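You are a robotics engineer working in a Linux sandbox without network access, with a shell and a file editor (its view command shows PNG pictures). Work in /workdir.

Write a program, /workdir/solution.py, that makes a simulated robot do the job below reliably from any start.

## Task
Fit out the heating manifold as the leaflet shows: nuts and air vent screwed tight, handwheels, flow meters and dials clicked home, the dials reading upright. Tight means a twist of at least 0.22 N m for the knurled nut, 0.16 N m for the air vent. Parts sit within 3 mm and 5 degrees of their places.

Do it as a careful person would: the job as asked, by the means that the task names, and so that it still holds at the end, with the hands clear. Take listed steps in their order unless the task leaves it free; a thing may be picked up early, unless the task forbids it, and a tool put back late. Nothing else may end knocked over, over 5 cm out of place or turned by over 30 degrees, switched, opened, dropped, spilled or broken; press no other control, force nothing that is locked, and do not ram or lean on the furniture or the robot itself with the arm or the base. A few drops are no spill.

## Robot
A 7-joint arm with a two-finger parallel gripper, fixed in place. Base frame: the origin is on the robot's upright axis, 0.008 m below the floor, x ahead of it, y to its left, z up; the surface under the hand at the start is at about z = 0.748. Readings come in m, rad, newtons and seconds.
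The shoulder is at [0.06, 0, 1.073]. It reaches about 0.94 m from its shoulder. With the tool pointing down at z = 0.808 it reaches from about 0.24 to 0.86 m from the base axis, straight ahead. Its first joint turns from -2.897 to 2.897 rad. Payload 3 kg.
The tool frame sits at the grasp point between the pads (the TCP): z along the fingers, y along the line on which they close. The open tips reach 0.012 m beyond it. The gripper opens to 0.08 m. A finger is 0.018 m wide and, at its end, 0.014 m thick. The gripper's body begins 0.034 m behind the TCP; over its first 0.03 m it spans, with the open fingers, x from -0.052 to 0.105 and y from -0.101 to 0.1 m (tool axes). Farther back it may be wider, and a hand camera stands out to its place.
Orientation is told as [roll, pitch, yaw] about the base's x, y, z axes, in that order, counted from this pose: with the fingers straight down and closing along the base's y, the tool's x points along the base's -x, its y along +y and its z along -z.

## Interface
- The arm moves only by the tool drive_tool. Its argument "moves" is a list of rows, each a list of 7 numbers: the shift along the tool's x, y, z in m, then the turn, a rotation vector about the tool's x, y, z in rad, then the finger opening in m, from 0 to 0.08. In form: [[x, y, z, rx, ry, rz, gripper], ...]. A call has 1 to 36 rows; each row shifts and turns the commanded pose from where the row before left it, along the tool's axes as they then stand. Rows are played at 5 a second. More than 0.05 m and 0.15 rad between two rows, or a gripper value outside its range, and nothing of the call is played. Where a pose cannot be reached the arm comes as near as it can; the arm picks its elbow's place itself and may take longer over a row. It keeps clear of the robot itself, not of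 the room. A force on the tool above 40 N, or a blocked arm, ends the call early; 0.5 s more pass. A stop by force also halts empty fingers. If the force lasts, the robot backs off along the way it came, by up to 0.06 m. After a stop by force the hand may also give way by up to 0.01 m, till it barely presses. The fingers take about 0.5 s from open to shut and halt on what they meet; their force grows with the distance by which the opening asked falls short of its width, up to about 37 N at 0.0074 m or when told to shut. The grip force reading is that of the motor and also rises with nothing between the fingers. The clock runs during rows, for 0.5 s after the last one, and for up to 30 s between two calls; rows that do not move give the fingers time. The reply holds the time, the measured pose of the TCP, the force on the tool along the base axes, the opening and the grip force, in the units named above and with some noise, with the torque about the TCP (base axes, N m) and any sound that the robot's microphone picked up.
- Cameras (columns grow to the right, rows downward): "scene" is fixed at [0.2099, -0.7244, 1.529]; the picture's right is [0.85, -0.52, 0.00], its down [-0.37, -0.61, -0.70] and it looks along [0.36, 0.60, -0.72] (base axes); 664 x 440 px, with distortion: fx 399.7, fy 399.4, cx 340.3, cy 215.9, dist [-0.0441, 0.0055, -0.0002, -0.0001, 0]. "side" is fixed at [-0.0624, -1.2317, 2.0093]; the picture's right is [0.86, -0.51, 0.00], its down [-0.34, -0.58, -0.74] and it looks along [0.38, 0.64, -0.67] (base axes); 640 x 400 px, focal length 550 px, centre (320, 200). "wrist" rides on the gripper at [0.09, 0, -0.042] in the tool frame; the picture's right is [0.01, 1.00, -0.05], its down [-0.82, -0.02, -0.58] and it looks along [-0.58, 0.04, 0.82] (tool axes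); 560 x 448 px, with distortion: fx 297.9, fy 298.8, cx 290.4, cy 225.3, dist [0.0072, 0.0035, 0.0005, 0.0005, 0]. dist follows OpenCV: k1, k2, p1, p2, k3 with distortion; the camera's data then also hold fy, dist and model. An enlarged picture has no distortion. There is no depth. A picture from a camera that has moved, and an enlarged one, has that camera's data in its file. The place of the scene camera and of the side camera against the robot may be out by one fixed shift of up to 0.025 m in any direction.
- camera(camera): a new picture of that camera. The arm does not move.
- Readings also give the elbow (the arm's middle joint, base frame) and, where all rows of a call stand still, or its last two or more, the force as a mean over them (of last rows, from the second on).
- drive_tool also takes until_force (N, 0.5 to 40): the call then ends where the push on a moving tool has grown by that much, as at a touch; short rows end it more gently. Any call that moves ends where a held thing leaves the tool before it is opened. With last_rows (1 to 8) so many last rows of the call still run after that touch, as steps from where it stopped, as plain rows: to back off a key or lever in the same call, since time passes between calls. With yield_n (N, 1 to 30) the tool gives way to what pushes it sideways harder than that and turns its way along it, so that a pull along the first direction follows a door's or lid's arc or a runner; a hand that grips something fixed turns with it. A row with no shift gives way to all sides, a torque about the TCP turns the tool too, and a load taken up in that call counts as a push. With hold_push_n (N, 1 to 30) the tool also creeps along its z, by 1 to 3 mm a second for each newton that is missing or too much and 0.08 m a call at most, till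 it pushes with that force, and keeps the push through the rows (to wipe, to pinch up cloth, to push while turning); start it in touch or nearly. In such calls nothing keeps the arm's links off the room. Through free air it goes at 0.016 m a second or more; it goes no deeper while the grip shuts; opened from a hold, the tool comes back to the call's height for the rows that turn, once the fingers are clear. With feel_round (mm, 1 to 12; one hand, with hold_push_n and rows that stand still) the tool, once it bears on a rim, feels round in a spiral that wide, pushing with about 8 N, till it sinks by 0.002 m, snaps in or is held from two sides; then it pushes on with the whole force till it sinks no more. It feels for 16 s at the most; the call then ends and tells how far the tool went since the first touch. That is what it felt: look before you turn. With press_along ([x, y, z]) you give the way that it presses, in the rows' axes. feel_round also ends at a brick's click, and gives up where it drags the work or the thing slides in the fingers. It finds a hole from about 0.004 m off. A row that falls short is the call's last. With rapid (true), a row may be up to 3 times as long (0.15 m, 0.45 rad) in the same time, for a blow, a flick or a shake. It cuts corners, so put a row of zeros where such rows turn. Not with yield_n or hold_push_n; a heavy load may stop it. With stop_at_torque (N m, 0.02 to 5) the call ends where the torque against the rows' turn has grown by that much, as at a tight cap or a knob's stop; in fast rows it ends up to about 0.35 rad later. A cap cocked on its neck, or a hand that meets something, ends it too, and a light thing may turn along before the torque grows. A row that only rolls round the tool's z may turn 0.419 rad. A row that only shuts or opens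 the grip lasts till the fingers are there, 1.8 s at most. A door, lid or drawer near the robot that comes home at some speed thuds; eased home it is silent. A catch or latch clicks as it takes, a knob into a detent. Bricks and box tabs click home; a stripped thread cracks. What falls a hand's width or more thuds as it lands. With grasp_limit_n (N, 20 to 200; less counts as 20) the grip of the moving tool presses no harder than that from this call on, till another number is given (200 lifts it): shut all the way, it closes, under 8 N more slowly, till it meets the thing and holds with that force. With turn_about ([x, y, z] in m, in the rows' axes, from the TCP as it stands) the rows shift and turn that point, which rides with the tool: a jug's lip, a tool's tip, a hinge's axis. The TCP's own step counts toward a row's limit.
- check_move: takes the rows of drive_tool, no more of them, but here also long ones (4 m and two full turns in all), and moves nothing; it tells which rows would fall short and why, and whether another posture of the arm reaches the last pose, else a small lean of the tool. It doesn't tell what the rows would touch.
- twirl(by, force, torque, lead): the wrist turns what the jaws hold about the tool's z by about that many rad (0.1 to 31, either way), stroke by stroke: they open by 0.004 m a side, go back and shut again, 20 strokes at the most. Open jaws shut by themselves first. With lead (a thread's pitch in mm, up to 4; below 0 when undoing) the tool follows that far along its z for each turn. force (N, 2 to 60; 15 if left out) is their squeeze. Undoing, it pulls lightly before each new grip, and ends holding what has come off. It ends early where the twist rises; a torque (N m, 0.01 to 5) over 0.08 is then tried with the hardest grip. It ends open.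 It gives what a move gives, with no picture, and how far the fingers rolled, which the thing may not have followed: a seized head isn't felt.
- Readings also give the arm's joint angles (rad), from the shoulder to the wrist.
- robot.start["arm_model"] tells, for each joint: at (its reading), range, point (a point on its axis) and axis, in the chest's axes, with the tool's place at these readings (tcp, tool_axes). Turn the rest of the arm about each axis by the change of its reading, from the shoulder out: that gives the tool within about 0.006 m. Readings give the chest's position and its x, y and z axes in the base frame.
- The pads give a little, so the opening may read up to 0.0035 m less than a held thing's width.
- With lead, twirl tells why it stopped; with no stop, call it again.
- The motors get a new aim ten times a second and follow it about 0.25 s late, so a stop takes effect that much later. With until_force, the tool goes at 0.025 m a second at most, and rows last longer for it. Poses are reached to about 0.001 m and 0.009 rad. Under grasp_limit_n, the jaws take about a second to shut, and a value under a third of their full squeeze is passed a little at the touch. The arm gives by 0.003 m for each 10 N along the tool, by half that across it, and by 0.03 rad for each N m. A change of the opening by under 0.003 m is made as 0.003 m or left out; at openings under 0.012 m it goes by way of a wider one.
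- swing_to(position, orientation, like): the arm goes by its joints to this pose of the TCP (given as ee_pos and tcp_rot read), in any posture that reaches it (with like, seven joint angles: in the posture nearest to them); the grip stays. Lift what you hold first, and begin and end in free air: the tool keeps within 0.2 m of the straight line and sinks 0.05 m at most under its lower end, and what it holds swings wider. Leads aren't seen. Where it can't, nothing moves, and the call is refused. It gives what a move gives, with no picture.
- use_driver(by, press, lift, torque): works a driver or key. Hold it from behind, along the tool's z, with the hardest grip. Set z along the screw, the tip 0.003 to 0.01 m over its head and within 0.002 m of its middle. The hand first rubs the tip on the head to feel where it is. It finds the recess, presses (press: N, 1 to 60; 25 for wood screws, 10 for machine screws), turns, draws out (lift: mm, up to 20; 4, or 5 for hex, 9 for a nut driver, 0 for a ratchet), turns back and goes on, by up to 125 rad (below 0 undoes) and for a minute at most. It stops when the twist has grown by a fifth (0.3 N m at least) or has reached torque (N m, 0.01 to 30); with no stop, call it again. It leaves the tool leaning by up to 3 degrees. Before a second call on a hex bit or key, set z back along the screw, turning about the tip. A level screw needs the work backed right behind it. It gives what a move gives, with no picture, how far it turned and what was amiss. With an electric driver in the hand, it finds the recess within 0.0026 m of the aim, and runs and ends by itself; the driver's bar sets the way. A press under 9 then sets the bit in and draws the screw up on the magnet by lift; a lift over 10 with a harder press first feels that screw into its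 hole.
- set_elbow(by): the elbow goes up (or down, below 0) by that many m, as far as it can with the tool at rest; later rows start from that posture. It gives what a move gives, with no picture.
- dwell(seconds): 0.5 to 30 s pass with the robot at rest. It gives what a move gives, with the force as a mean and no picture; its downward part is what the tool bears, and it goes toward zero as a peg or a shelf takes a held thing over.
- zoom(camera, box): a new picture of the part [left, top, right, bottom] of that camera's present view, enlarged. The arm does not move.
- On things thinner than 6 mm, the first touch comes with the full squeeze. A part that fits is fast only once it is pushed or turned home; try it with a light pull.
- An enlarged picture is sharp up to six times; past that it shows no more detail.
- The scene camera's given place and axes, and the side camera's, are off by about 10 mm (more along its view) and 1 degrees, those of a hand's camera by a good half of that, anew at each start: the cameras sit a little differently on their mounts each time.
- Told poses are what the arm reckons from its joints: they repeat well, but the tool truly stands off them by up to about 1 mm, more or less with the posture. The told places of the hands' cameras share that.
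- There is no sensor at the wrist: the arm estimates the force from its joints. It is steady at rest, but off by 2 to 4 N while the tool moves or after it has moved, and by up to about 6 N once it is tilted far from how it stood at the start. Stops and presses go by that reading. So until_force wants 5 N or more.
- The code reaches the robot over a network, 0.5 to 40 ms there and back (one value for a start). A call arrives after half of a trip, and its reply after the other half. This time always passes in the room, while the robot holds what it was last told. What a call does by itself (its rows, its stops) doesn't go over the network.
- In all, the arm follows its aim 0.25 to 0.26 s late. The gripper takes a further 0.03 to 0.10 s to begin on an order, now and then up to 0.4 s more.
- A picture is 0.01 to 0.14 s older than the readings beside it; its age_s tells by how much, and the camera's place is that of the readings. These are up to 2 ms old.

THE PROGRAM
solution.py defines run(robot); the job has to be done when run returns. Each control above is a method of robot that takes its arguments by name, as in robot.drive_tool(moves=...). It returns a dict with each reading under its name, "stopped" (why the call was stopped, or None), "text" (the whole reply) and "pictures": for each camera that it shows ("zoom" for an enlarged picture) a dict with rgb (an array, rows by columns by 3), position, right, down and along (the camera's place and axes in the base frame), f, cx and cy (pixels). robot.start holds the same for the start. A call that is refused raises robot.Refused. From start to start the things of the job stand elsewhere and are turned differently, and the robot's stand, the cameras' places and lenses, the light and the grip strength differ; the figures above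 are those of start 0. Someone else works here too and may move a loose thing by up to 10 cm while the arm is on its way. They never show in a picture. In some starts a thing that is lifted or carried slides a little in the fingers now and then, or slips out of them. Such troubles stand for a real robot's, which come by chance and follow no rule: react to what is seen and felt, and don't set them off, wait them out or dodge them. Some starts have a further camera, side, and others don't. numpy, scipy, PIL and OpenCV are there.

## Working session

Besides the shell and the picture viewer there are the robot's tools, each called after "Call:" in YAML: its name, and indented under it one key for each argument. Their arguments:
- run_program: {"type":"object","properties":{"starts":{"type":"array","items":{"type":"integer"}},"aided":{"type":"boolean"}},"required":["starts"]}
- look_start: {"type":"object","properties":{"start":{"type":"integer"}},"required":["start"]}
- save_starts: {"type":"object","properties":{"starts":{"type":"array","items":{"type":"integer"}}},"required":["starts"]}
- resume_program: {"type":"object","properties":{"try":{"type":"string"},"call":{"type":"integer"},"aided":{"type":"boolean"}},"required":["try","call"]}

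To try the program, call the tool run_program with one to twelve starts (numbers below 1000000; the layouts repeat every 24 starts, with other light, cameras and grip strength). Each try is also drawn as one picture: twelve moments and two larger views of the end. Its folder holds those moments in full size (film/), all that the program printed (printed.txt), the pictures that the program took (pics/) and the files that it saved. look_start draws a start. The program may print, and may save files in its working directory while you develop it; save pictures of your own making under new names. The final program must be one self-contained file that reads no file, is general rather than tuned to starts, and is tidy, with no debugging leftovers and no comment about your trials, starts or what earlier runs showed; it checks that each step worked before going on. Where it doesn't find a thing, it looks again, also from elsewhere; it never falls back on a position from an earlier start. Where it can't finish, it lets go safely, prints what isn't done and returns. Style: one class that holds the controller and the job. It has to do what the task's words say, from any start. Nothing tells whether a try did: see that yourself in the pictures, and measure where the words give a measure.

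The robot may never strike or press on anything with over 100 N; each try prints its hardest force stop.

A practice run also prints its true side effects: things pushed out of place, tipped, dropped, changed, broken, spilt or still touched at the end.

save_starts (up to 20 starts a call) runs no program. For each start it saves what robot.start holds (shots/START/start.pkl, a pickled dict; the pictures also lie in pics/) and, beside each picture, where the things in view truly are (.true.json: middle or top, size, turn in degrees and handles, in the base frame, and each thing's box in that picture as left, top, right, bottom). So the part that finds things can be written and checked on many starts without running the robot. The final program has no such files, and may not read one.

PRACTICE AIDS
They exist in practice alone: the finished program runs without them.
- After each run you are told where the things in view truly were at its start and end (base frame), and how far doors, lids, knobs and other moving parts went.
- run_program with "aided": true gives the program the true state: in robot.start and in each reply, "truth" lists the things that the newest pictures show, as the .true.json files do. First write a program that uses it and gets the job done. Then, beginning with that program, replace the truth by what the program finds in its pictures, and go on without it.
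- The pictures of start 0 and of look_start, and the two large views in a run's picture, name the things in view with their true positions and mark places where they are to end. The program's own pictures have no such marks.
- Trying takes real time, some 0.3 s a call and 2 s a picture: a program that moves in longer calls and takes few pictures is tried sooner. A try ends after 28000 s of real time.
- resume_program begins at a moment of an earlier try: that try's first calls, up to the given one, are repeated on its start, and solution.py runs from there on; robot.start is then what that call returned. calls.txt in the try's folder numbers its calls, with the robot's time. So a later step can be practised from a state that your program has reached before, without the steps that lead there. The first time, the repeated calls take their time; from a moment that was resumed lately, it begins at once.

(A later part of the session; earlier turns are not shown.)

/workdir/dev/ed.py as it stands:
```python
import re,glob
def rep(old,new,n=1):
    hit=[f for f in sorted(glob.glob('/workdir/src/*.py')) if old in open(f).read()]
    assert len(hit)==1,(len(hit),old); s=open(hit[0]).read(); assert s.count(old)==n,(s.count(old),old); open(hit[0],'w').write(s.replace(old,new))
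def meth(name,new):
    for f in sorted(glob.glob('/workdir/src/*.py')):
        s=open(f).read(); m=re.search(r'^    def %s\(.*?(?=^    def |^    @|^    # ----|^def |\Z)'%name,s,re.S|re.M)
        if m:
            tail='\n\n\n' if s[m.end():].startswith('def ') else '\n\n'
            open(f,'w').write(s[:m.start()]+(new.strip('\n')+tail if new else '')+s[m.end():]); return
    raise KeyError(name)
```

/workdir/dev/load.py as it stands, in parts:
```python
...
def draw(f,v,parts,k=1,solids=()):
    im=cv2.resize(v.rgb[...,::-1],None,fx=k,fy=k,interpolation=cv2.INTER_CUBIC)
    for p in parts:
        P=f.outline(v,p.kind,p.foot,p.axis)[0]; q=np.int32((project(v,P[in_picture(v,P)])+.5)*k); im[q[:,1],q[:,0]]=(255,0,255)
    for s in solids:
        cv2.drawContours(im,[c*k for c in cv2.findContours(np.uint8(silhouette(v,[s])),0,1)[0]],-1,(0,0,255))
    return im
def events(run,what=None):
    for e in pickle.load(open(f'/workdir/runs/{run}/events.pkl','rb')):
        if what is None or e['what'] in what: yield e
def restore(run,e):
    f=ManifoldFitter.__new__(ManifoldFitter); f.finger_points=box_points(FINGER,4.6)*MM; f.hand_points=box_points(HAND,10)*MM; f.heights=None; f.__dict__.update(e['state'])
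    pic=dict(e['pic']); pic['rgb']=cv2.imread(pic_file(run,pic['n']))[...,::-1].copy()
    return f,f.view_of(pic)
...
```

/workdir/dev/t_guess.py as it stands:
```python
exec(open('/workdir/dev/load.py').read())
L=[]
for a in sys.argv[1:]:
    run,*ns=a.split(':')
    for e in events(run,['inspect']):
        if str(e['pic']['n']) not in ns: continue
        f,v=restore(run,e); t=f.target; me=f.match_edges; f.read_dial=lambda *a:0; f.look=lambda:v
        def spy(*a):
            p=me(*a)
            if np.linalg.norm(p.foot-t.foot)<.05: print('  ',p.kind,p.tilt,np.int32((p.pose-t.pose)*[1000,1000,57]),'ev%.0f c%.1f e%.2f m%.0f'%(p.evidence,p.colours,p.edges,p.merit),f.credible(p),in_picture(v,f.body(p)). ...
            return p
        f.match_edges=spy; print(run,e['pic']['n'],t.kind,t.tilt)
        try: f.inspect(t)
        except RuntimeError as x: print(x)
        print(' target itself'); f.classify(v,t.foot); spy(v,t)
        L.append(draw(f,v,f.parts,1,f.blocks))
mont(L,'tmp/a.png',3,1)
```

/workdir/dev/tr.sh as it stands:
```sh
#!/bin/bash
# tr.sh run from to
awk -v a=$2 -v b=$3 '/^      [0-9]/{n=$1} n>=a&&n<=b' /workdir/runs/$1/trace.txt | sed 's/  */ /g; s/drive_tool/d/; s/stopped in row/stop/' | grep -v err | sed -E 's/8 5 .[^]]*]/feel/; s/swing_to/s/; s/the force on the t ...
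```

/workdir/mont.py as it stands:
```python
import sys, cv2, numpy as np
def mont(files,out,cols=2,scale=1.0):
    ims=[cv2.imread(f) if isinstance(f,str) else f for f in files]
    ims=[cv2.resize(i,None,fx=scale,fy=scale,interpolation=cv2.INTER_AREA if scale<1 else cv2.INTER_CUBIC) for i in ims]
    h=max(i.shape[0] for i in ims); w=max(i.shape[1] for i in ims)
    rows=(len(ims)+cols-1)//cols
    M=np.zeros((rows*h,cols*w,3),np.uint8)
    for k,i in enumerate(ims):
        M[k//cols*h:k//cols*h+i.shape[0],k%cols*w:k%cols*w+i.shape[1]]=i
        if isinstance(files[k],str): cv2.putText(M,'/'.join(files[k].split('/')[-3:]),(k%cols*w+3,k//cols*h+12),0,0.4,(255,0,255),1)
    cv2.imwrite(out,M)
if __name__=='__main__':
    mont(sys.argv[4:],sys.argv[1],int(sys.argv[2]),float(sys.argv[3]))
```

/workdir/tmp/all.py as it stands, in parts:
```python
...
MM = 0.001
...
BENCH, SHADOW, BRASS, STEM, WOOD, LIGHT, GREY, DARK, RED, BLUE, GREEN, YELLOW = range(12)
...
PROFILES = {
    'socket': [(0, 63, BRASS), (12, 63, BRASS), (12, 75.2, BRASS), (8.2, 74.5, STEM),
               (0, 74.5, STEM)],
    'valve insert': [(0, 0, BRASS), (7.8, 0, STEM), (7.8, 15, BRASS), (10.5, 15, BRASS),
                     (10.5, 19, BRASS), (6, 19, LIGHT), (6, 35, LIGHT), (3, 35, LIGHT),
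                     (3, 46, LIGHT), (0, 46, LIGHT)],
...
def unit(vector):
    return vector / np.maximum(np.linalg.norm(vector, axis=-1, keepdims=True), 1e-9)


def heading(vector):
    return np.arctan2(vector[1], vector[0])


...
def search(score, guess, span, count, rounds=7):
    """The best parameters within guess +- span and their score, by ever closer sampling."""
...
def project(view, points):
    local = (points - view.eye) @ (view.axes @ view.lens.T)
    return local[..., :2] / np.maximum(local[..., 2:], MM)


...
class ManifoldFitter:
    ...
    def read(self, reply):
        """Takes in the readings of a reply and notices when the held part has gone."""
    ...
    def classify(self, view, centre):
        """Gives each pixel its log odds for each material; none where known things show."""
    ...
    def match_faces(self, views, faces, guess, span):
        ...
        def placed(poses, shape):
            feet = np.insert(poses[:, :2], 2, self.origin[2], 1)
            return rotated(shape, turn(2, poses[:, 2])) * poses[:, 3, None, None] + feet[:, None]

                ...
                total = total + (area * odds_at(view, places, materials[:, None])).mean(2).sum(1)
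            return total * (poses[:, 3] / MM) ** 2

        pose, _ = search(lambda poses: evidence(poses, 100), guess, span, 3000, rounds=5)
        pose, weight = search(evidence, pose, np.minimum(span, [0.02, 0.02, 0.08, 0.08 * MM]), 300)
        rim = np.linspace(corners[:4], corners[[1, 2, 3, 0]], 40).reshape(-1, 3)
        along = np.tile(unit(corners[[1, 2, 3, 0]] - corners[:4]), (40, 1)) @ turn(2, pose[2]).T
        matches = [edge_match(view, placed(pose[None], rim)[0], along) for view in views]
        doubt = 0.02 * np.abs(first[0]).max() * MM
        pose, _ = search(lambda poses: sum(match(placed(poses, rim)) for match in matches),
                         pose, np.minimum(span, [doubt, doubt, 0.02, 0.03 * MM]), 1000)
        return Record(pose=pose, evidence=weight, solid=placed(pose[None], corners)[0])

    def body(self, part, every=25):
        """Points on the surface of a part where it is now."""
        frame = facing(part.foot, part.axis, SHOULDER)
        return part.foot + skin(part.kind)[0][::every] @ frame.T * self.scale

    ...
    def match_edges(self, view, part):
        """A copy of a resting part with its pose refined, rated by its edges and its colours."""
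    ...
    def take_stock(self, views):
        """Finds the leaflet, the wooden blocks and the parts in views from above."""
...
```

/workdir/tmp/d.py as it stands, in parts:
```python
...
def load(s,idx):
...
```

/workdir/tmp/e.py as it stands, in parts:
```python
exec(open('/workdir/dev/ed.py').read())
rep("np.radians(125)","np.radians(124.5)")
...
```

View /workdir/tmp/a.png

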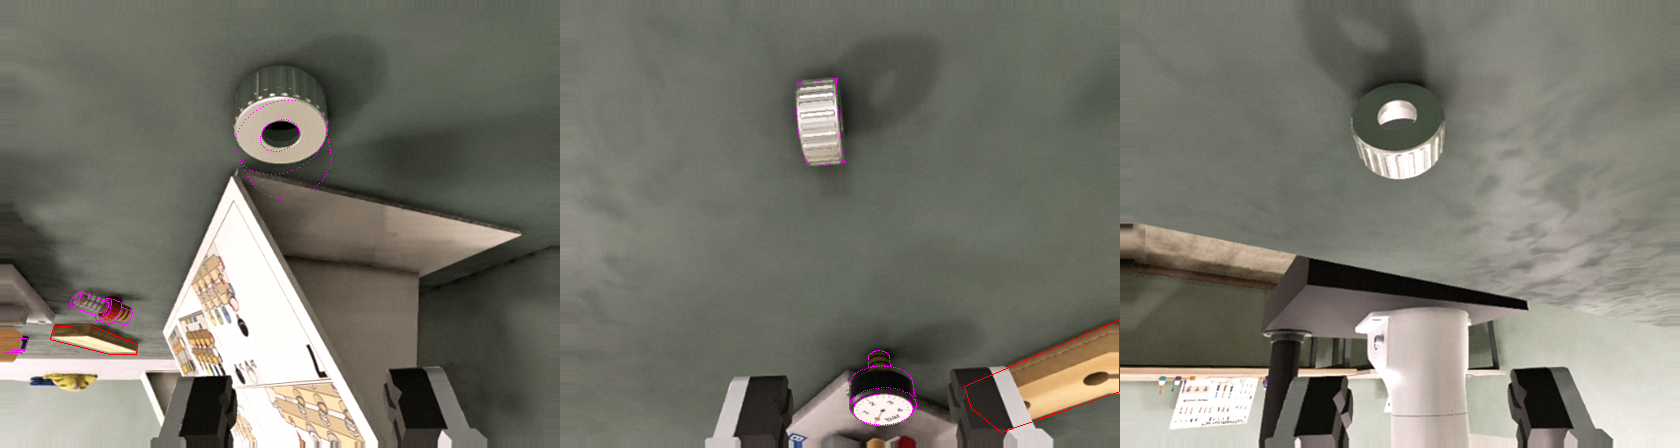

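```bash
cd /workdir && cat dev/t_stock.py; dev/tr.sh 022_start35 112 135 260; grep -n "40 N\|above" runs/022_start28/trace.txt | cut -c1-260 | head
```

```text
exec(open('/workdir/dev/load.py').read())
# t_stock run[:call] ... : replays surveys and compares with the truth
L=[]
for a in sys.argv[1:]:
    run,*n=a.split(':'); EE=list(events(run,['survey']))
    K=5 if int(run[:3])<16 else 6
    for i in range(0,len(EE)-K+1,K):
        E=EE[i:i+K]; N=E[-1]['pic']['n']
        if n and str(N) not in n: continue
        R=[restore(run,e) for e in E]; f=R[-1][0]; V=[r[1] for r in R]; t0=time.time(); f.take_stock(V); out=[]
        T={tuple(t['centre']):kind_of(t) for e in E for t in e['truth'] or [] if kind_of(t) in KINDS and t['centre'][2]<f.origin[2]+.06}
        for p in f.parts:
            mid=p.foot+p.axis*PROFILES[p.kind][-1][1]/2*f.scale; c=[c for c in T if T[c]==p.kind and np.linalg.norm(c-mid)<.008]
            if c: T.pop(c[0])
            if not c and E[0]['truth'] or p.tilt!=KINDS[p.kind].rests[0] or p.edges<.85: out.append(f"{'' if c else 'FALSE '}{p.kind[:3]}{p.tilt}{np.int32((p.foot-f.origin)@f.frame/MM)[:2]} {p.evidence:.0f} c{p.colours:.1f} e{p.edges:.2f};")
        print(run,N,'%.0fs'%(time.time()-t0),len(f.blocks),*out,*[f'MISS {k}{np.int32((c-f.origin)@f.frame/MM)}' for c,k in T.items()],flush=True)
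        if n: L+=[draw(f,v,f.parts,1,f.blocks+f.fixtures[-1:]) for v in (V if len(sys.argv)==2 else (V[1],V[0],V[-1]))]
if L: mont(L,'tmp/a.png',3,1)
 112 350.6 d 7 [ -0.4 -0.2 -114.3 0. 0. 0. ] > [513.8 510.1 932.4] F [-0.3, -0.3, 0.6] Mz -0.05 o 0.0437 0.0 
STEP 4 knurled nut (0, 40) after call 112 t 350.6
 113 356.0 s [1.5, 0.24, -0.29, 2.15, 0.1, 0.76, -2.53] 0.06 > [259.2 529.7 932.2] F [-0.5, 0.5, 1.1] Mz -0.06 o 0.0437 0.1 
 114 356.9 d 2 [0. 0. 0. 0. 0. 0.] > [259. 529.7 932.4] F [-0.5, 0.4, 0.8] Mz -0.05 o 0.0437 0.0 
 115 358.6 d 6 [-45.8 7.9 107.9 0. 0. 0. ] > [223.6 499.5 824.3] F [0.0, 0.3, 1.6] Mz -0.01 o 0.0437 0.1 
 116 358.6 camera wrist >
 inspect knurled nut 0 moved [0.3 0.4 0. ] e1.27 c4.3 11
 plan knurled nut [-264.4 -120.3 0. ] room 5 pitch 0 level 12 to seat
 117 361.3 d 5 [ 46.5 -5.1 0.4 0. 0. -196.3] > [259.3 530.5 824.2] F [0.1, 0.4, -0.6] Mz 0.01 o 0.0437 0.0 
 118 364.8 d 15 [ 0. 0. 72.7 0. 0. 0. ] 10 > [259.2 529.9 751.9] F [0.0, -0.4, 1.6] Mz 0.05 o 0.0437 0.0 
 119 365.9 d 2 [0. 0. 0. 0. 0. 0.] > [259.1 530. 752. ] F [-0.2, -0.5, 2.1] Mz 0.04 o 0.0308 26.8 
 120 368.4 d 10 [ -0.3 0. -181. 0. 0. 0. ] > [259.1 529.8 932.9] F [-0.6, -0.7, 0.0] Mz -0.06 o 0.0308 26.8 
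 121 372.7 s [0.76, 0.56, -0.0, 1.64, 0.0, 0.94, -0.07] 0.02 > [557.6 469.6 932.5] F [-0.5, 0.0, 0.5] Mz -0.02 o 0.0308 26.7 
 122 374.2 d 5 [ 0. 0. 55. 0. 0. 0.] > [557.3 470. 877.9] F [-0.8, -0.8, 0.8] Mz -0.02 o 0.0308 26.9 
 123 374.2 camera wrist >
 124 375.6 d 4 [ 0. 0. 11.8 0. 0. 0. ] > [557.3 470. 865.7] F [-1.2, -0.7, 0.5] Mz -0.05 o 0.0308 26.9 
 125 380.1 d 21 [ 0. 0. 48.2 0. 0. 0. ] 7 > [558. 470.1 824.1] F [-1.7, -0.7, 1.6] Mz -0.06 o 0.0308 26.8 stop 20: touch
 foot [-0.1 40.3 73.2] True
 feels 0 [-0.1 40.3 73.2]
 126 381.3 d 2 [0. 0. 0. 0. 0. 0.] > [558. 470.1 824.1] F [-1.8, -0.6, 1.3] Mz -0.06 o 0.0437 0.0 
 127 382.4 d 3 [-0.3 0.1 5.8 0. 0. -3.6] > [558. 469.8 817.9] F [-1.2, -0.5, 0.4] Mz -0.08 o 0.0437 0.0 
 128 395.1 twirl 17 25 0.3 1.5 > [558. 470.2 817.4] F [-1.6, -0.1, 0.9] Mz 0.04 o 0.0388 4.2 the force on the tool passed its limit at 40 N (the readings {'fingers rolled': 2.269, 'strokes': 2}
 129 396.5 d 2 [0. 0. 0. 0. 0. 0.] > [558.1 470.1 817.4] F [-1.6, -0.1, 0.8] Mz 0.05 o 0.0445 0.0 
 130 398.4 d 7 [ -0.4 -0.1 -114.3 0. 0. 0. ] > [557.9 470.7 932.1] F [-1.1, 0.4, 0.6] Mz 0.03 o 0.0445 0.1 
```

```bash
cd /workdir && grep -v '^      ' runs/022_start27/trace.txt | cut -c1-160 | sed -n 17,75p
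```

```text
STEP 3 knurled nut (-60, 40) after call 91 t 208.7
   inspect knurled nut 0 moved [-0.1 -0.3  0. ] e1.33 c5.1 12
   plan knurled nut [-352.8 -135.4    0. ] room 5 pitch 0 level 12 to seat
   foot [-60.2  39.7  73.8] True
   feels 0 [-60.2  39.7  73.8]
   twist True
STEP 4 knurled nut (0, 40) after call 114 t 382.6
   inspect knurled nut 0 moved [0.  0.1 0. ] e1.29 c4.8 11
   plan knurled nut [266.4 -31.7   0. ] room 5 pitch 0 level 12 to seat
   TROUBLE the knurled nut slipped out of the fingers [265.  -31.3  91.4]
   survey air90 blu flo99 flo99 flo99 gre knu knu180 pre the yel 27s
   inspect knurled nut 0 moved [-0.2  0.1  0. ] e1.59 c5.9 11
   plan knurled nut [-69.  137.8   0. ] room 4 pitch 15 level 12 to (0, 0)
   foot [-300.2 -222.7   -0.3] True
   inspect knurled nut 0 moved [-1.  -0.   1.6] e1.33 c4.7 11
   plan knurled nut [-300.9 -223.4    0. ] room 5 pitch 0 level 12 to seat
   foot [-0.3 40.  74.1] True
   feels 0 [-0.3 40.  74.1]
   twist True
STEP 5 knurled nut (60, 40) after call 181 t 655.6
   inspect knurled nut 0 moved [-0.2  0.2  0. ] e1.02 c2.6 10
   inspect knurled nut 180 moved [-0.2  0.2  0. ] e1.26 c4.5 10
   inspect knurled nut 0 moved [-0.2 -0.2  0. ] e1.01 c2.5 10
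   inspect knurled nut 180 moved [ 0.3 -0.   0. ] e1.22 c4.4 10
   TROUBLE no knurled nut was found that the fingers can get at [340.2 -41.9  86.9]
   survey air90 blu flo99 flo99 flo99 gre knu180 pre the yel 24s
   inspect knurled nut 180 moved [0.4 0.1 0. ] e0.91 c2.7 10
   plan knurled nut [280.2 -56.   15. ] room 4 pitch 30 level 20 to (90, 5)
   TROUBLE the knurled nut slipped out of the fingers [ 136.1 -226.8   44.5]
   survey air90 blu flo99 flo99 flo99 gre knu90 pre the yel 31s
   inspect knurled nut 0 moved [  -4.9   13.  -283.1] e0.80 c3.8 10
   inspect knurled nut 90 moved [  9.2 -11.6 284.1] e1.06 c3.4 10
   inspect knurled nut 0 moved [ -10.1   11.9 -284.1] e0.77 c3.7 10
   inspect knurled nut 90 moved [  4.6 -11.1 105. ] e1.04 c3.7 10
   TROUBLE no knurled nut was found that the fingers can get at [ 123.6 -153.3   86.4]
   survey air90 blu flo99 flo99 flo99 gre knu90 pre the yel 25s
   inspect knurled nut 0 moved [  -5.4   13.3 -284.3] e0.79 c3.8 10
   inspect knurled nut 90 moved [  9.7 -11.8 -75.2] e1.07 c3.4 10
   inspect knurled nut 0 moved [-9.8 12.3 75.2] e0.81 c3.8 10
   inspect knurled nut 90 moved [  4.  -11.4 103.8] e1.07 c1.7 10
   TROUBLE no knurled nut was found that the fingers can get at [ 174.7 -199.4   86.6]
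   survey air90 blu flo99 flo99 flo99 gre knu90 pre the yel 26s
   inspect knurled nut 90 moved [   0.5   -1.7 -177. ] e1.12 c4.1 10
   inspect knurled nut 0 moved [-4.9 13.1 74.5] e0.80 c3.9 10
   inspect knurled nut 90 moved [  3.6 -11.3 104.4] e1.09 c3.7 10
   inspect knurled nut 90 moved [   3.6   -1.6 -178.4] e1.10 c3.7 10
   TROUBLE no knurled nut was found that the fingers can get at [ 103.8 -191.7   94.1]
   survey air90 blu flo99 flo99 flo99 gre knu90 pre the yel 31s
   inspect knurled nut 0 moved [  -5.4   13.3 -285.2] e0.80 c3.8 10
   inspect knurled nut 90 moved [  4.2 -10.8 104.8] e1.04 c3.1 10
   inspect knurled nut 90 moved [-3.3 -1.2  0. ] e1.13 c4.0 10
   plan knurled nut [ 131.  -226.1   16. ] room 5 pitch 50 level 12 to (0, 10)
   foot [ 126.8 -221.5    2.5] True
   inspect knurled nut 0 moved [  -0.6   -0.6 -163.5] e1.30 c4.9 10
   plan knurled nut [ 125.5 -223.1    0. ] room 5 pitch 0 level 12 to seat
   foot [60.1 40.2 74.3] True
   feels 0 [60.1 40.2 74.3]
   twist True
STEP 6 air vent (122, 40) after call 414 t 1343.1
```

```bash
cd /workdir && grep -n "passed its limit" runs/0{17,18,19,20,21,22}_*/trace.txt | sed 's/  */ /g' | cut -c1-260; sed -n 126,130p runs/022_start35/calls.txt; ls runs/022_start35 runs/022_start35/film; cat runs/022_start35/printed.txt
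```

```text
runs/022_start28/trace.txt:473: 287 883.5 drive_tool 16 [15.7 -0.2 8.8 0. 0. 0. ] 28 > [581.3 104.9 831.9] F [-2.7, 2.2, -1.6] Mz -0.28 o 0.0129 32.0 stopped in row 12: the force on the tool passed its limit at {'heard': 'snap'}
runs/022_start28/trace.txt:526: 318 964.0 drive_tool 16 [14.1 -0.2 11.3 0. 0. 0. ] 28 > [579.6 47. 832.4] F [-1.9, 0.6, 1.7] Mz -0.06 o 0.0133 31.9 stopped in row 13: the force on the tool passed its limit at {'heard': 'snap'}
runs/022_start35/trace.txt:197: 128 395.1 twirl 17 25 0.3 1.5 > [558. 470.2 817.4] F [-1.6, -0.1, 0.9] Mz 0.04 o 0.0388 4.2 the force on the tool passed its limit at 40 N (the readings {'fingers rolled': 2.269, 'strokes': 2}
126 395.1 s twirl
127 396.5 s drive_tool
128 398.4 s drive_tool
runs/022_start35:
calls.txt
end.pkl
events.pkl
film
film.png
pics
printed.txt
solution.py
state0.pkl
state1.pkl
state2.pkl
state3.pkl
state4.pkl
trace.txt

runs/022_start35/film:
00_0s.png
01_20s.png
02_34s.png
03_60s.png
04_113s.png
05_126s.png
06_151s.png
07_168s.png
08_200s.png
09_239s.png
10_348s.png
11_398s.png
REFUSED swing_to it found no way there; nothing moved
REFUSED swing_to it found no way there; nothing moved
Stopped because the knurled nut did not screw down tight. Not fitted: knurled nut, knurled nut, air vent, blue handwheel, green handwheel, yellow handwheel, flow meter, flow meter, flow meter, pressure gauge, thermometer.
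|V|Vf|V|K|K fitted 4 t 398 real 651 cpu 78 yaw -42.7
```

```bash
cd /workdir && python - <<'E'
exec(open('/workdir/dev/load.py').read())
print([e['pic']['n'] for e in events('022_start27',['inspect']) if 181<e['pic']['n']<300])
E
```

```text
[185, 190, 195, 200, 224, 253, 258, 263, 268, 292, 297]
```

```bash
cd /workdir && python dev/t_guess.py 022_start27:185:190:224:253:258:268 | awk '/^022|target/{print;next} /knurled/{print}' | cut -c1-90; dev/tr.sh 022_start35 103 111 260
```

```text
022_start27 185 knurled nut 180
   knurled nut 180 [0 0 0] ev2566 c2.7 e0.91 m1955 True 1.0
   knurled nut 0 [0 0 0] ev2523 c2.6 e1.02 m2651 True 1.0
   knurled nut 90 [ -5   2 112] ev1958 c2.2 e0.58 m383 False 1.0
   knurled nut 90 [ -2  -4 273] ev1568 c1.8 e0.58 m301 False 1.0
   knurled nut 90 [ -5   3 120] ev1705 c2.0 e0.57 m313 False 1.0
   knurled nut 180 [0 0 0] ev2624 c2.8 e0.91 m1996 True 1.0
   knurled nut 0 [0 0 0] ev2524 c2.6 e1.02 m2684 True 1.0
 target itself
   knurled nut 180 [0 0 0] ev2535 c2.7 e0.91 m1929 False 1.0
022_start27 190 knurled nut 0
   knurled nut 180 [0 0 0] ev3866 c4.5 e1.26 m7719 True 1.0
   knurled nut 0 [0 0 0] ev3824 c4.1 e1.15 m5849 True 1.0
   knurled nut 90 [ -6   5 139] ev1435 c2.7 e0.64 m373 False 1.0
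   knurled nut 90 [  1   4 287] ev1654 c3.1 e0.62 m389 False 1.0
   knurled nut 90 [  0   6 297] ev1587 c3.0 e0.66 m457 False 1.0
   knurled nut 0 [0 0 0] ev3805 c4.1 e1.15 m5761 True 1.0
   knurled nut 180 [0 0 0] ev3853 c4.5 e1.26 m7655 True 1.0
 target itself
   knurled nut 0 [0 0 0] ev3817 c4.1 e1.15 m5769 False 1.0
022_start27 224 knurled nut 180
   knurled nut 90 [ -5   2 108] ev2112 c2.4 e0.59 m440 False 1.0
   knurled nut 0 [-8  6  0] ev2244 c2.4 e0.56 m401 False 1.0
   knurled nut 180 [0 0 0] ev2510 c2.7 e0.91 m1920 True 1.0
   knurled nut 90 [  5   0 304] ev1372 c1.5 e0.64 m359 False 1.0
   knurled nut 0 [-8  6  0] ev2224 c2.4 e0.57 m406 False 1.0
   knurled nut 90 [ -6   2 111] ev1981 c2.3 e0.58 m396 False 1.0
   knurled nut 180 [0 0 0] ev2508 c2.7 e0.91 m1918 True 1.0
 target itself
   knurled nut 180 [0 0 0] ev2506 c2.7 e0.91 m1916 False 1.0
022_start27 253 knurled nut 90
   knurled nut 0 [  -4   12 -283] ev3760 c3.9 e0.80 m1921 True 1.0
   knurled nut 180 [  -4   12 -283] ev3509 c3.7 e0.72 m1296 True 1.0
   knurled nut 90 [  0  -1 -23] ev2677 c2.9 e0.65 m751 False 1.0
   knurled nut 90 [   0    1 -200] ev2674 c2.8 e0.71 m940 False 1.0
   knurled nut 90 [   0    0 -187] ev2824 c3.0 e0.81 m1494 True 1.0
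   knurled nut 180 [  -4   12 -283] ev3547 c3.8 e0.72 m1311 True 1.0
   knurled nut 0 [  -4   13 -283] ev3716 c3.8 e0.80 m1888 True 1.0
 target itself
   knurled nut 90 [ 0 -1  0] ev2363 c2.4 e0.93 m1891 False 1.0
022_start27 258 knurled nut 0
   knurled nut 90 [  3 -10 104] ev1943 c3.6 e1.02 m2053 True 1.0
   knurled nut 90 [  9 -11 283] ev1808 c3.4 e1.06 m2132 True 1.0
   knurled nut 180 [ 6 -7  0] ev893 c1.0 e0.64 m232 False 1.0
   knurled nut 0 [ 5 -9  0] ev1425 c1.5 e0.70 m479 False 1.0
   knurled nut 0 [ 5 -9  0] ev1415 c1.5 e0.69 m468 False 1.0
   knurled nut 90 [  8  -9 104] ev1312 c2.5 e1.05 m1537 True 1.0
   knurled nut 90 [  9 -11 284] ev1788 c3.4 e1.06 m2151 True 1.0
 target itself
   knurled nut 0 [ 4 -4  0] ev1377 c1.5 e0.61 m310 False 1.0
022_start27 268 knurled nut 0
   knurled nut 90 [  4 -11 105] ev1998 c3.7 e1.04 m2256 True 1.0
   knurled nut 90 [ 10 -11 283] ev1798 c3.4 e1.04 m2006 True 1.0
   knurled nut 180 [10 -7  0] ev1114 c1.2 e0.64 m288 False 1.0
   knurled nut 0 [ 6 -9  0] ev1463 c1.6 e0.67 m446 False 1.0
   knurled nut 0 [  7 -13   0] ev776 c0.8 e0.70 m267 False 1.0
   knurled nut 90 [ 10 -11 283] ev1799 c3.4 e1.04 m2011 True 1.0
   knurled nut 90 [  4 -11 104] ev1976 c3.7 e1.04 m2228 True 1.0
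 target itself
   knurled nut 0 [ 4 -5  0] ev1301 c1.4 e0.61 m303 False 1.0
 103 230.3 camera wrist >
 104 231.7 d 4 [ 0. 0. 11.8 0. 0. 0. ] > [514.3 509.5 865.8] F [-2.2, -0.1, 0.9] Mz 0.06 o 0.0308 27.2 
 105 236.3 d 21 [ 0. 0. 48.2 0. 0. 0. ] 7 > [514.3 509.8 823.1] F [-1.5, 0.1, 0.9] Mz -0.06 o 0.0308 27.0 stop 20: touch
 foot [-60.1 40.1 72.9] True
 feels 0 [-60.1 40.1 72.9]
 106 237.5 d 2 [0. 0. 0. 0. 0. 0.] > [514.3 509.8 823.1] F [-1.2, 0.0, 0.7] Mz -0.06 o 0.0437 0.0 
 107 238.6 d 3 [-0.1 0.1 4.8 0. 0. 3.4] > [514.4 510. 818.4] F [-1.0, 0.8, 1.3] Mz -0.03 o 0.0437 0.0 
 108 301.0 twirl 17 25 0.3 1.5 > [514.7 510.2 814.5] F [-0.4, 0.6, 0.6] Mz -0.05 o 0.0479 0.0 {'fingers rolled': 17.0, 'strokes': 7}
 109 302.1 d 3 [ 0. 0. -3.8 -7. 5. 0. ] > [515.1 509.9 818.4] F [-0.5, 0.4, 0.9] Mz -0.04 o 0.0437 0.1 
 110 347.8 twirl 10 25 0.3 1.5 > [514.2 510. 818. ] F [-0.4, 0.0, 1.3] Mz 0.0 o 0.0479 0.0 the twist at the wrist rose to the torque asked for {'fingers rolled': 5.271, 'strokes': 6}
 111 348.7 d 2 [0. 0. 0. 0. 0. 0.] > [514.2 510. 818.1] F [-0.4, 0.0, 1.3] Mz 0.01 o 0.0437 0.1 
```

View /workdir/tmp/a.png

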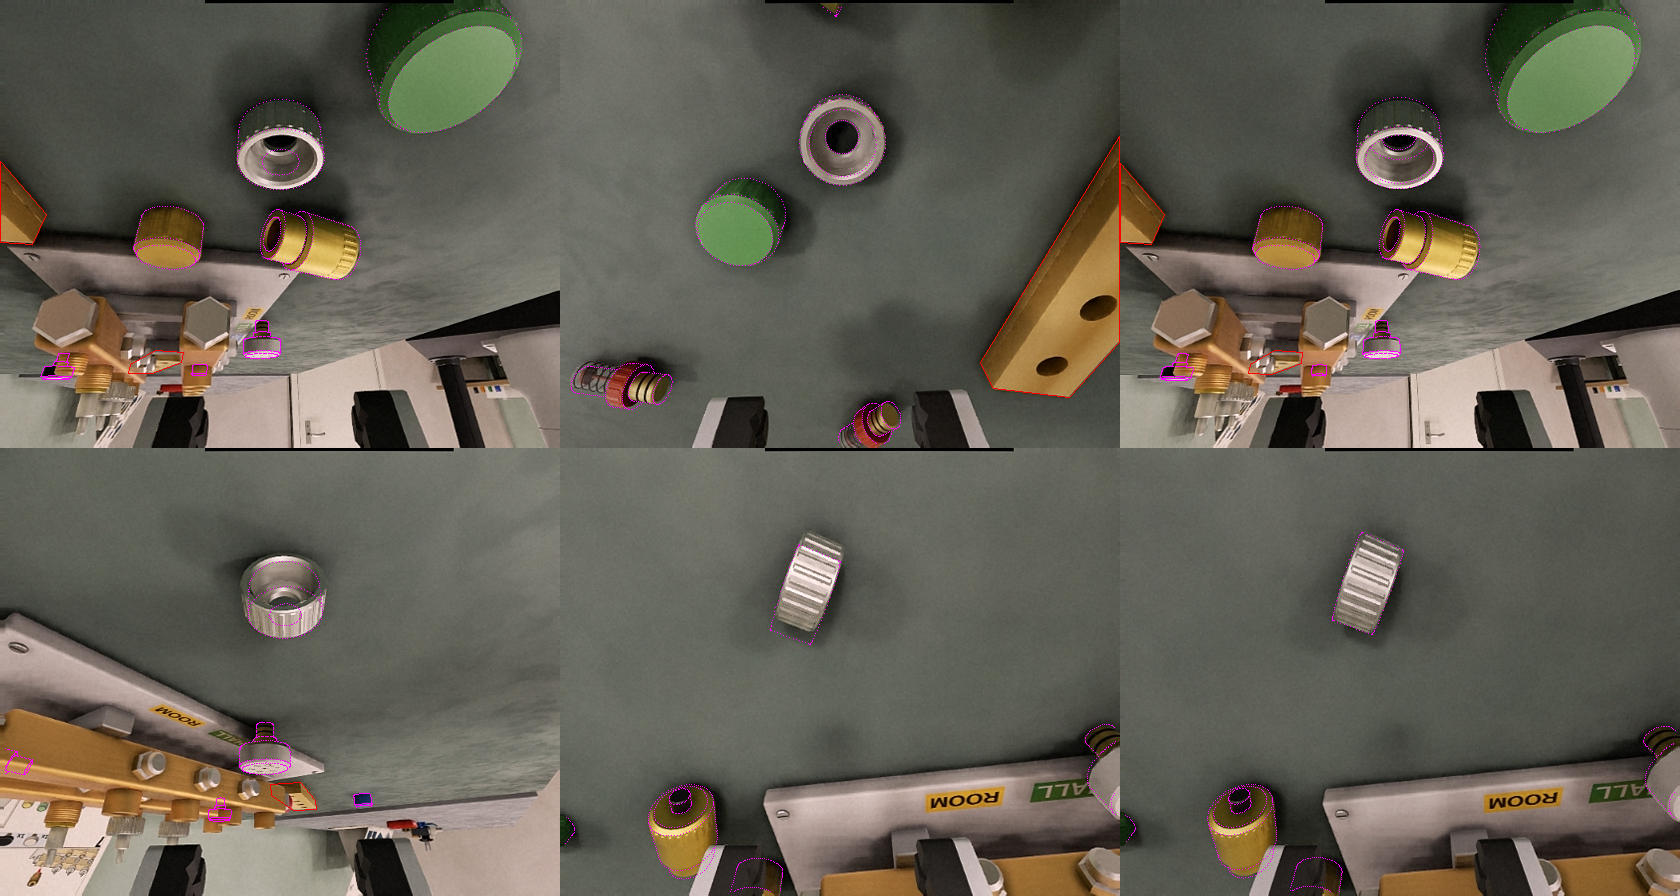

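View /workdir/runs/022_start35/film/11_398s.png

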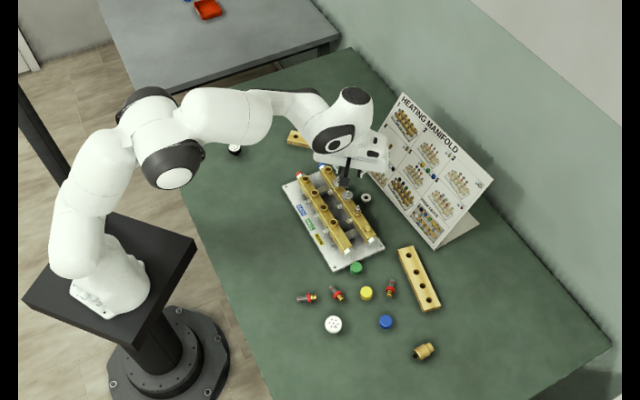

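```bash
cd /workdir && cat > dev/t_nut.py <<'E'
exec(open('/workdir/dev/load.py').read())
C=[('022_start27',185,None),('022_start27',190,180),('022_start27',253,None),('022_start24',141,None),('022_start24',161,None),('022_start27',263,None),('022_start27',95,None),('022_start27',321,None)]
D=[]
for run,n,tilt in C:
    e=min(events(run,['inspect']),key=lambda e:abs(e['pic']['n']-n)); f,v=restore(run,e); f.classify(v,f.target.foot)
    if tilt is not None: f.target.tilt=tilt
    D.append((f,v))
def prof(hole,floor,bore,R,H): PROFILES['knurled nut']=[(0,floor,DARK),(hole,floor,GREY),(bore,floor,GREY),(bore,0,LIGHT),(R,0,GREY),(R,H,LIGHT),(hole,H,DARK),(0,H,DARK)]
def sc(p): prof(*p); return np.array([f.match_edges(v,f.target).edges for f,v in D])
p=[6.8,13,12.5,16,15]; print(p,sc(p))
for _ in range(2):
  for i,vals in [(1,np.arange(6,14,1.)),(3,np.arange(15,17.6,.5)),(4,np.arange(14,18,.5)),(0,np.arange(6,7.6,.3)),(2,np.arange(11.5,13.6,.4))]:
    S=[sc(p[:i]+[x]+p[i+1:]).mean() for x in vals]; p[i]=float(vals[np.argmax(S)]); print(i,vals,np.array(S))
print(p,sc(p)); L=[]
for f,v in D:
    q=f.match_edges(v,f.target); im=draw(f,v,[q],3); c=np.int32(project(v,f.body(q).mean(0))*3); L.append(cv2.getRectSubPix(im,(400,400),tuple(map(float,c))))
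mont(L,'tmp/a.png',4,1)
E
python dev/t_nut.py
```

```text
[6.8, 13, 12.5, 16, 15] [0.91 1.26 0.93 1.22 1.11 0.93 1.33 1.12]
1 [ 6.  7.  8.  9. 10. 11. 12. 13.] [1.09 1.09 1.09 1.09 1.1  1.11 1.11 1.1 ]
3 [15.  15.5 16.  16.5 17.  17.5] [0.96 1.08 1.11 0.95 0.83 0.76]
4 [14.  14.5 15.  15.5 16.  16.5 17.  17.5] [1.14 1.13 1.11 1.07 1.   0.95 0.92 0.9 ]
0 [6.  6.3 6.6 6.9 7.2 7.5] [1.1  1.15 1.16 1.12 1.06 1.02]
2 [11.5 11.9 12.3 12.7 13.1 13.5] [1.13 1.15 1.16 1.15 1.15 1.15]
1 [ 6.  7.  8.  9. 10. 11. 12. 13.] [1.12 1.12 1.13 1.14 1.15 1.16 1.16 1.11]
3 [15.  15.5 16.  16.5 17.  17.5] [0.91 1.04 1.16 1.03 0.85 0.78]
4 [14.  14.5 15.  15.5 16.  16.5 17.  17.5] [1.16 1.16 1.14 1.11 1.05 0.99 0.95 0.92]
0 [6.  6.3 6.6 6.9 7.2 7.5] [1.1  1.15 1.16 1.13 1.07 1.03]
2 [11.5 11.9 12.3 12.7 13.1 13.5] [1.13 1.15 1.16 1.15 1.15 1.15]
[6.6, 11.0, 12.3, 16.0, 14.0] [1.14 1.38 0.89 1.33 1.1  0.91 1.46 1.08]
```

View /workdir/tmp/a.png

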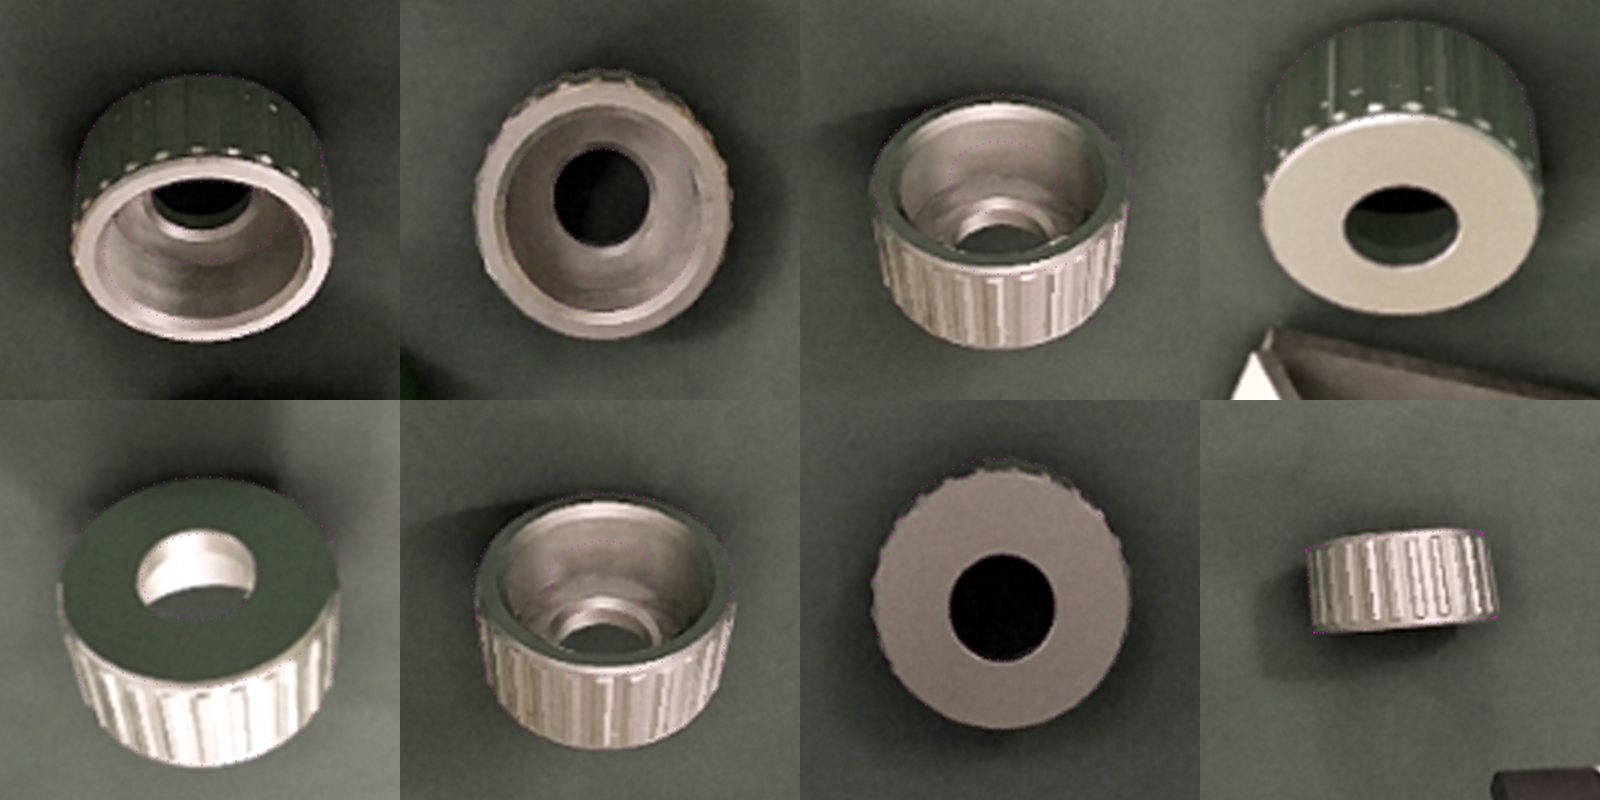

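```bash
cd /workdir && cat > dev/t_leaf.py <<'E'
exec(open('/workdir/dev/load.py').read())
L=[]
for run in sys.argv[1:]:
    run,*show=os.path.basename(run).split(':')
    E=list(events(run,['survey']))[:6]; R=[restore(run,e) for e in E]; f=R[-1][0]; V=[r[1] for r in R]
    T=[t for e in E for t in e['truth'] if 'leaflet' in t['name']]; N=[t for e in E for t in e['truth'] if 'nut' in t['name']]
    f.drop_surroundings=lambda v:1/0
    try: f.take_stock(V)
    except ZeroDivisionError: pass
    s=f.fixtures[-1]; t=T[0]
    if run==os.path.basename(sys.argv[1]): print(t,N[0])
    ax=unit(s[1]-s[0]); c=s[4:].mean(0); d=(c-t['centre'])@np.c_[ax,np.cross(Z,ax)]
    print(run,'scale %.3f'%(f.scale*1000),'fit width %.0f'%(np.linalg.norm(s[1]-s[0])*1000),'true',t['size'],'off',d*1000,'yaw %.1f'%np.degrees(heading(ax)),t.get('yaw',t.get('turn')), 'nut',N[0]['size'])
    if show: L+=[draw(f,v,[],1,[s]) for v in V]
if L: mont(L,'tmp/a.png',3,1)
E
python dev/t_leaf.py runs/022_* 022_start24:1
```

```text
{'name': 'leaflet', 'centre': [0.916, -0.16, 0.887], 'size': [0.442, 0.203, 0.279], 'yaw': -95.0, 'tilt': 0, 'foot_top_z': [0.748, 1.027]} {'name': 'knurled nut', 'centre': [0.798, 0.294, 0.755], 'size': [0.032, 0.032, 0.015], 'yaw': 23.0, 'tilt': 0, 'foot_top_z': [0.748, 0.763]}
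022_start24 scale 0.996 fit width 477 true [0.442, 0.203, 0.279] off [-5.38  9.2 ] yaw -95.4 -95.0 nut [0.032, 0.032, 0.015]
022_start26 scale 1.054 fit width 447 true [0.426, 0.195, 0.269] off [-8.9   6.47] yaw -86.8 -87.0 nut [0.034, 0.034, 0.016]
022_start27 scale 1.031 fit width 444 true [0.433, 0.199, 0.274] off [7.19 3.72] yaw -44.8 -45.0 nut [0.033, 0.033, 0.016]
022_start28 scale 0.964 fit width 414 true [0.403, 0.185, 0.254] off [-7.69  4.65] yaw -96.0 -96.0 nut [0.031, 0.031, 0.015]
022_start29 scale 1.031 fit width 425 true [0.41, 0.188, 0.259] off [-8.86  4.52] yaw -84.7 -85.0 nut [0.033, 0.033, 0.016]
022_start30 scale 0.967 fit width 431 true [0.415, 0.19, 0.262] off [-8.86  4.97] yaw -86.3 -86.0 nut [0.031, 0.031, 0.015]
022_start31 scale 0.978 fit width 445 true [0.429, 0.197, 0.271] off [-8.41  4.39] yaw -87.7 -88.0 nut [0.031, 0.031, 0.015]
022_start32 scale 0.931 fit width 449 true [0.433, 0.199, 0.274] off [9.62 2.97] yaw -129.3 -129.0 nut [0.03, 0.03, 0.014]
022_start33 scale 0.923 fit width 434 true [0.417, 0.191, 0.263] off [7.09 4.03] yaw -95.4 -96.0 nut [0.03, 0.03, 0.014]
022_start34 scale 0.988 fit width 441 true [0.431, 0.198, 0.272] off [-6.4   1.56] yaw -91.4 -91.0 nut [0.032, 0.032, 0.015]
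022_start35 scale 0.982 fit width 412 true [0.393, 0.18, 0.248] off [11.93  4.02] yaw -38.7 -39.0 nut [0.032, 0.032, 0.015]
022_start49 scale 0.936 fit width 404 true [0.4, 0.184, 0.253] off [3.77 2.55] yaw -81.3 -81.0 nut [0.03, 0.03, 0.014]
{'name': 'leaflet', 'centre': [0.916, -0.16, 0.887], 'size': [0.442, 0.203, 0.279], 'yaw': -95.0, 'tilt': 0, 'foot_top_z': [0.748, 1.027]} {'name': 'knurled nut', 'centre': [0.798, 0.294, 0.755], 'size': [0.032, 0.032, 0.015], 'yaw': 23.0, 'tilt': 0, 'foot_top_z': [0.748, 0.763]}
022_start24 scale 0.996 fit width 477 true [0.442, 0.203, 0.279] off [-5.38  9.2 ] yaw -95.4 -95.0 nut [0.032, 0.032, 0.015]
```

View /workdir/tmp/a.png

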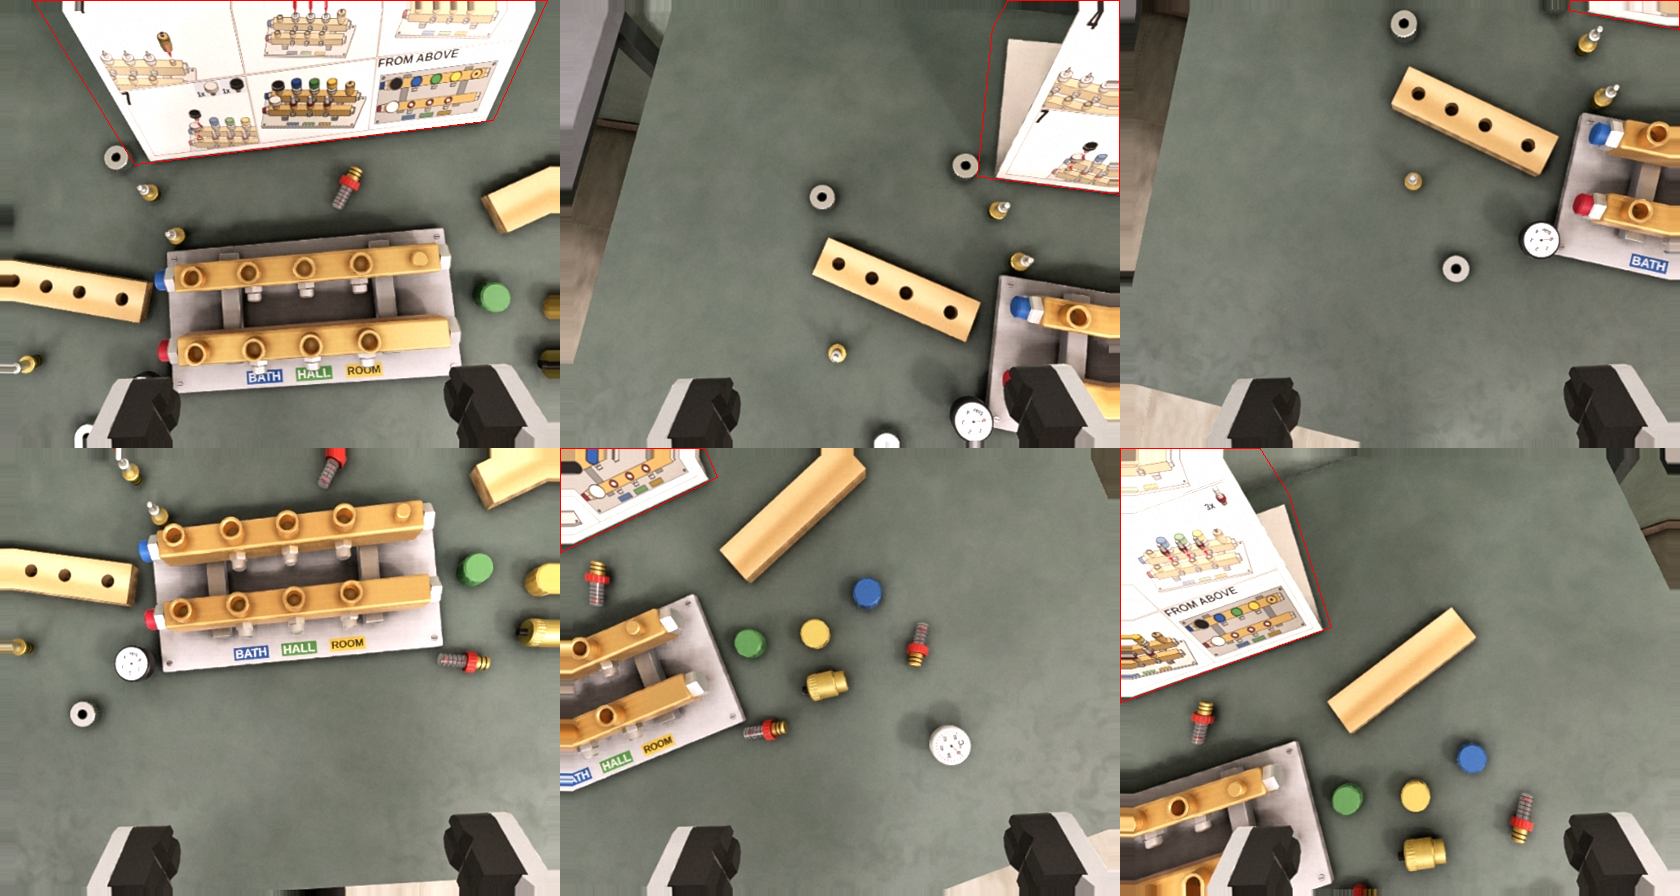

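```bash
cd /workdir && cp -r src tmp/src_v3 && python - <<'E'
exec(open('dev/ed.py').read())
rep("""        doubt = 0.02 * np.abs(first[0]).max() * MM
        pose, _ = search(lambda poses: sum(match(placed(poses, rim)) for match in matches),
                         pose, np.minimum(span, [doubt, doubt, 0.02, 0.03 * MM]), 1000)
""","""        doubt = np.minimum(span, [*[0.03 * first[0, 0] * MM] * 2, 0.03, 0.09 * MM])
        for coarse, share in ((True, 1), (False, 0.25)):
            pose, _ = search(lambda poses: sum(match(placed(poses, rim), coarse)
                                               for match in matches), pose, doubt * share, 2000)
""")
E
sed -i 's/if run==os.path.basename(sys.argv\[1\]): print(t,N\[0\])/pass/; s/, .nut.,N\[0\]\[.size.\])/)/' dev/t_leaf.py; python dev/t_leaf.py runs/022_* runs/018_*
```

```text
022_start24 scale 0.996 fit width 441 true [0.442, 0.203, 0.279] off [0.6  1.04] yaw -95.4 -95.0
022_start26 scale 1.054 fit width 424 true [0.426, 0.195, 0.269] off [-2.51  1.  ] yaw -86.8 -87.0
022_start27 scale 1.031 fit width 432 true [0.433, 0.199, 0.274] off [1.47 1.15] yaw -44.8 -45.0
022_start28 scale 0.964 fit width 401 true [0.403, 0.185, 0.254] off [-0.94  1.52] yaw -96.0 -96.0
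022_start29 scale 1.031 fit width 409 true [0.41, 0.188, 0.259] off [-1.17  1.02] yaw -84.6 -85.0
022_start30 scale 0.967 fit width 414 true [0.415, 0.19, 0.262] off [-0.39  1.03] yaw -86.2 -86.0
022_start31 scale 0.978 fit width 427 true [0.429, 0.197, 0.271] off [0.06 0.27] yaw -87.7 -88.0
022_start32 scale 0.931 fit width 434 true [0.433, 0.199, 0.274] off [ 2.06 -0.48] yaw -129.3 -129.0
022_start33 scale 0.923 fit width 414 true [0.417, 0.191, 0.263] off [-1.82 -0.35] yaw -95.4 -96.0
022_start34 scale 0.988 fit width 430 true [0.431, 0.198, 0.272] off [-1.1  -0.93] yaw -91.4 -91.0
022_start35 scale 0.982 fit width 390 true [0.393, 0.18, 0.248] off [ 0.99 -1.08] yaw -38.7 -39.0
022_start49 scale 0.936 fit width 401 true [0.4, 0.184, 0.253] off [3.09 1.89] yaw -81.4 -81.0
018_start1 scale 0.938 fit width 399 true [0.4, 0.184, 0.253] off [-1.04 -0.86] yaw -81.0 -81.0
018_start10 scale 0.992 fit width 428 true [0.431, 0.198, 0.272] off [-0.5   0.93] yaw -91.5 -91.0
018_start11 scale 0.986 fit width 391 true [0.393, 0.18, 0.248] off [ 0.73 -0.34] yaw -38.8 -39.0
018_start2 scale 1.054 fit width 426 true [0.426, 0.195, 0.269] off [1.42 0.52] yaw -86.4 -87.0
018_start3 scale 1.031 fit width 436 true [0.433, 0.199, 0.274] off [2.53 0.41] yaw -44.7 -45.0
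018_start6 scale 0.966 fit width 413 true [0.415, 0.19, 0.262] off [ 0.78 -0.44] yaw -86.3 -86.0
018_start7 scale 0.977 fit width 428 true [0.429, 0.197, 0.271] off [-0.16 -0.38] yaw -87.7 -88.0
018_start8 scale 0.936 fit width 432 true [0.433, 0.199, 0.274] off [1.91 0.61] yaw -129.3 -129.0
```

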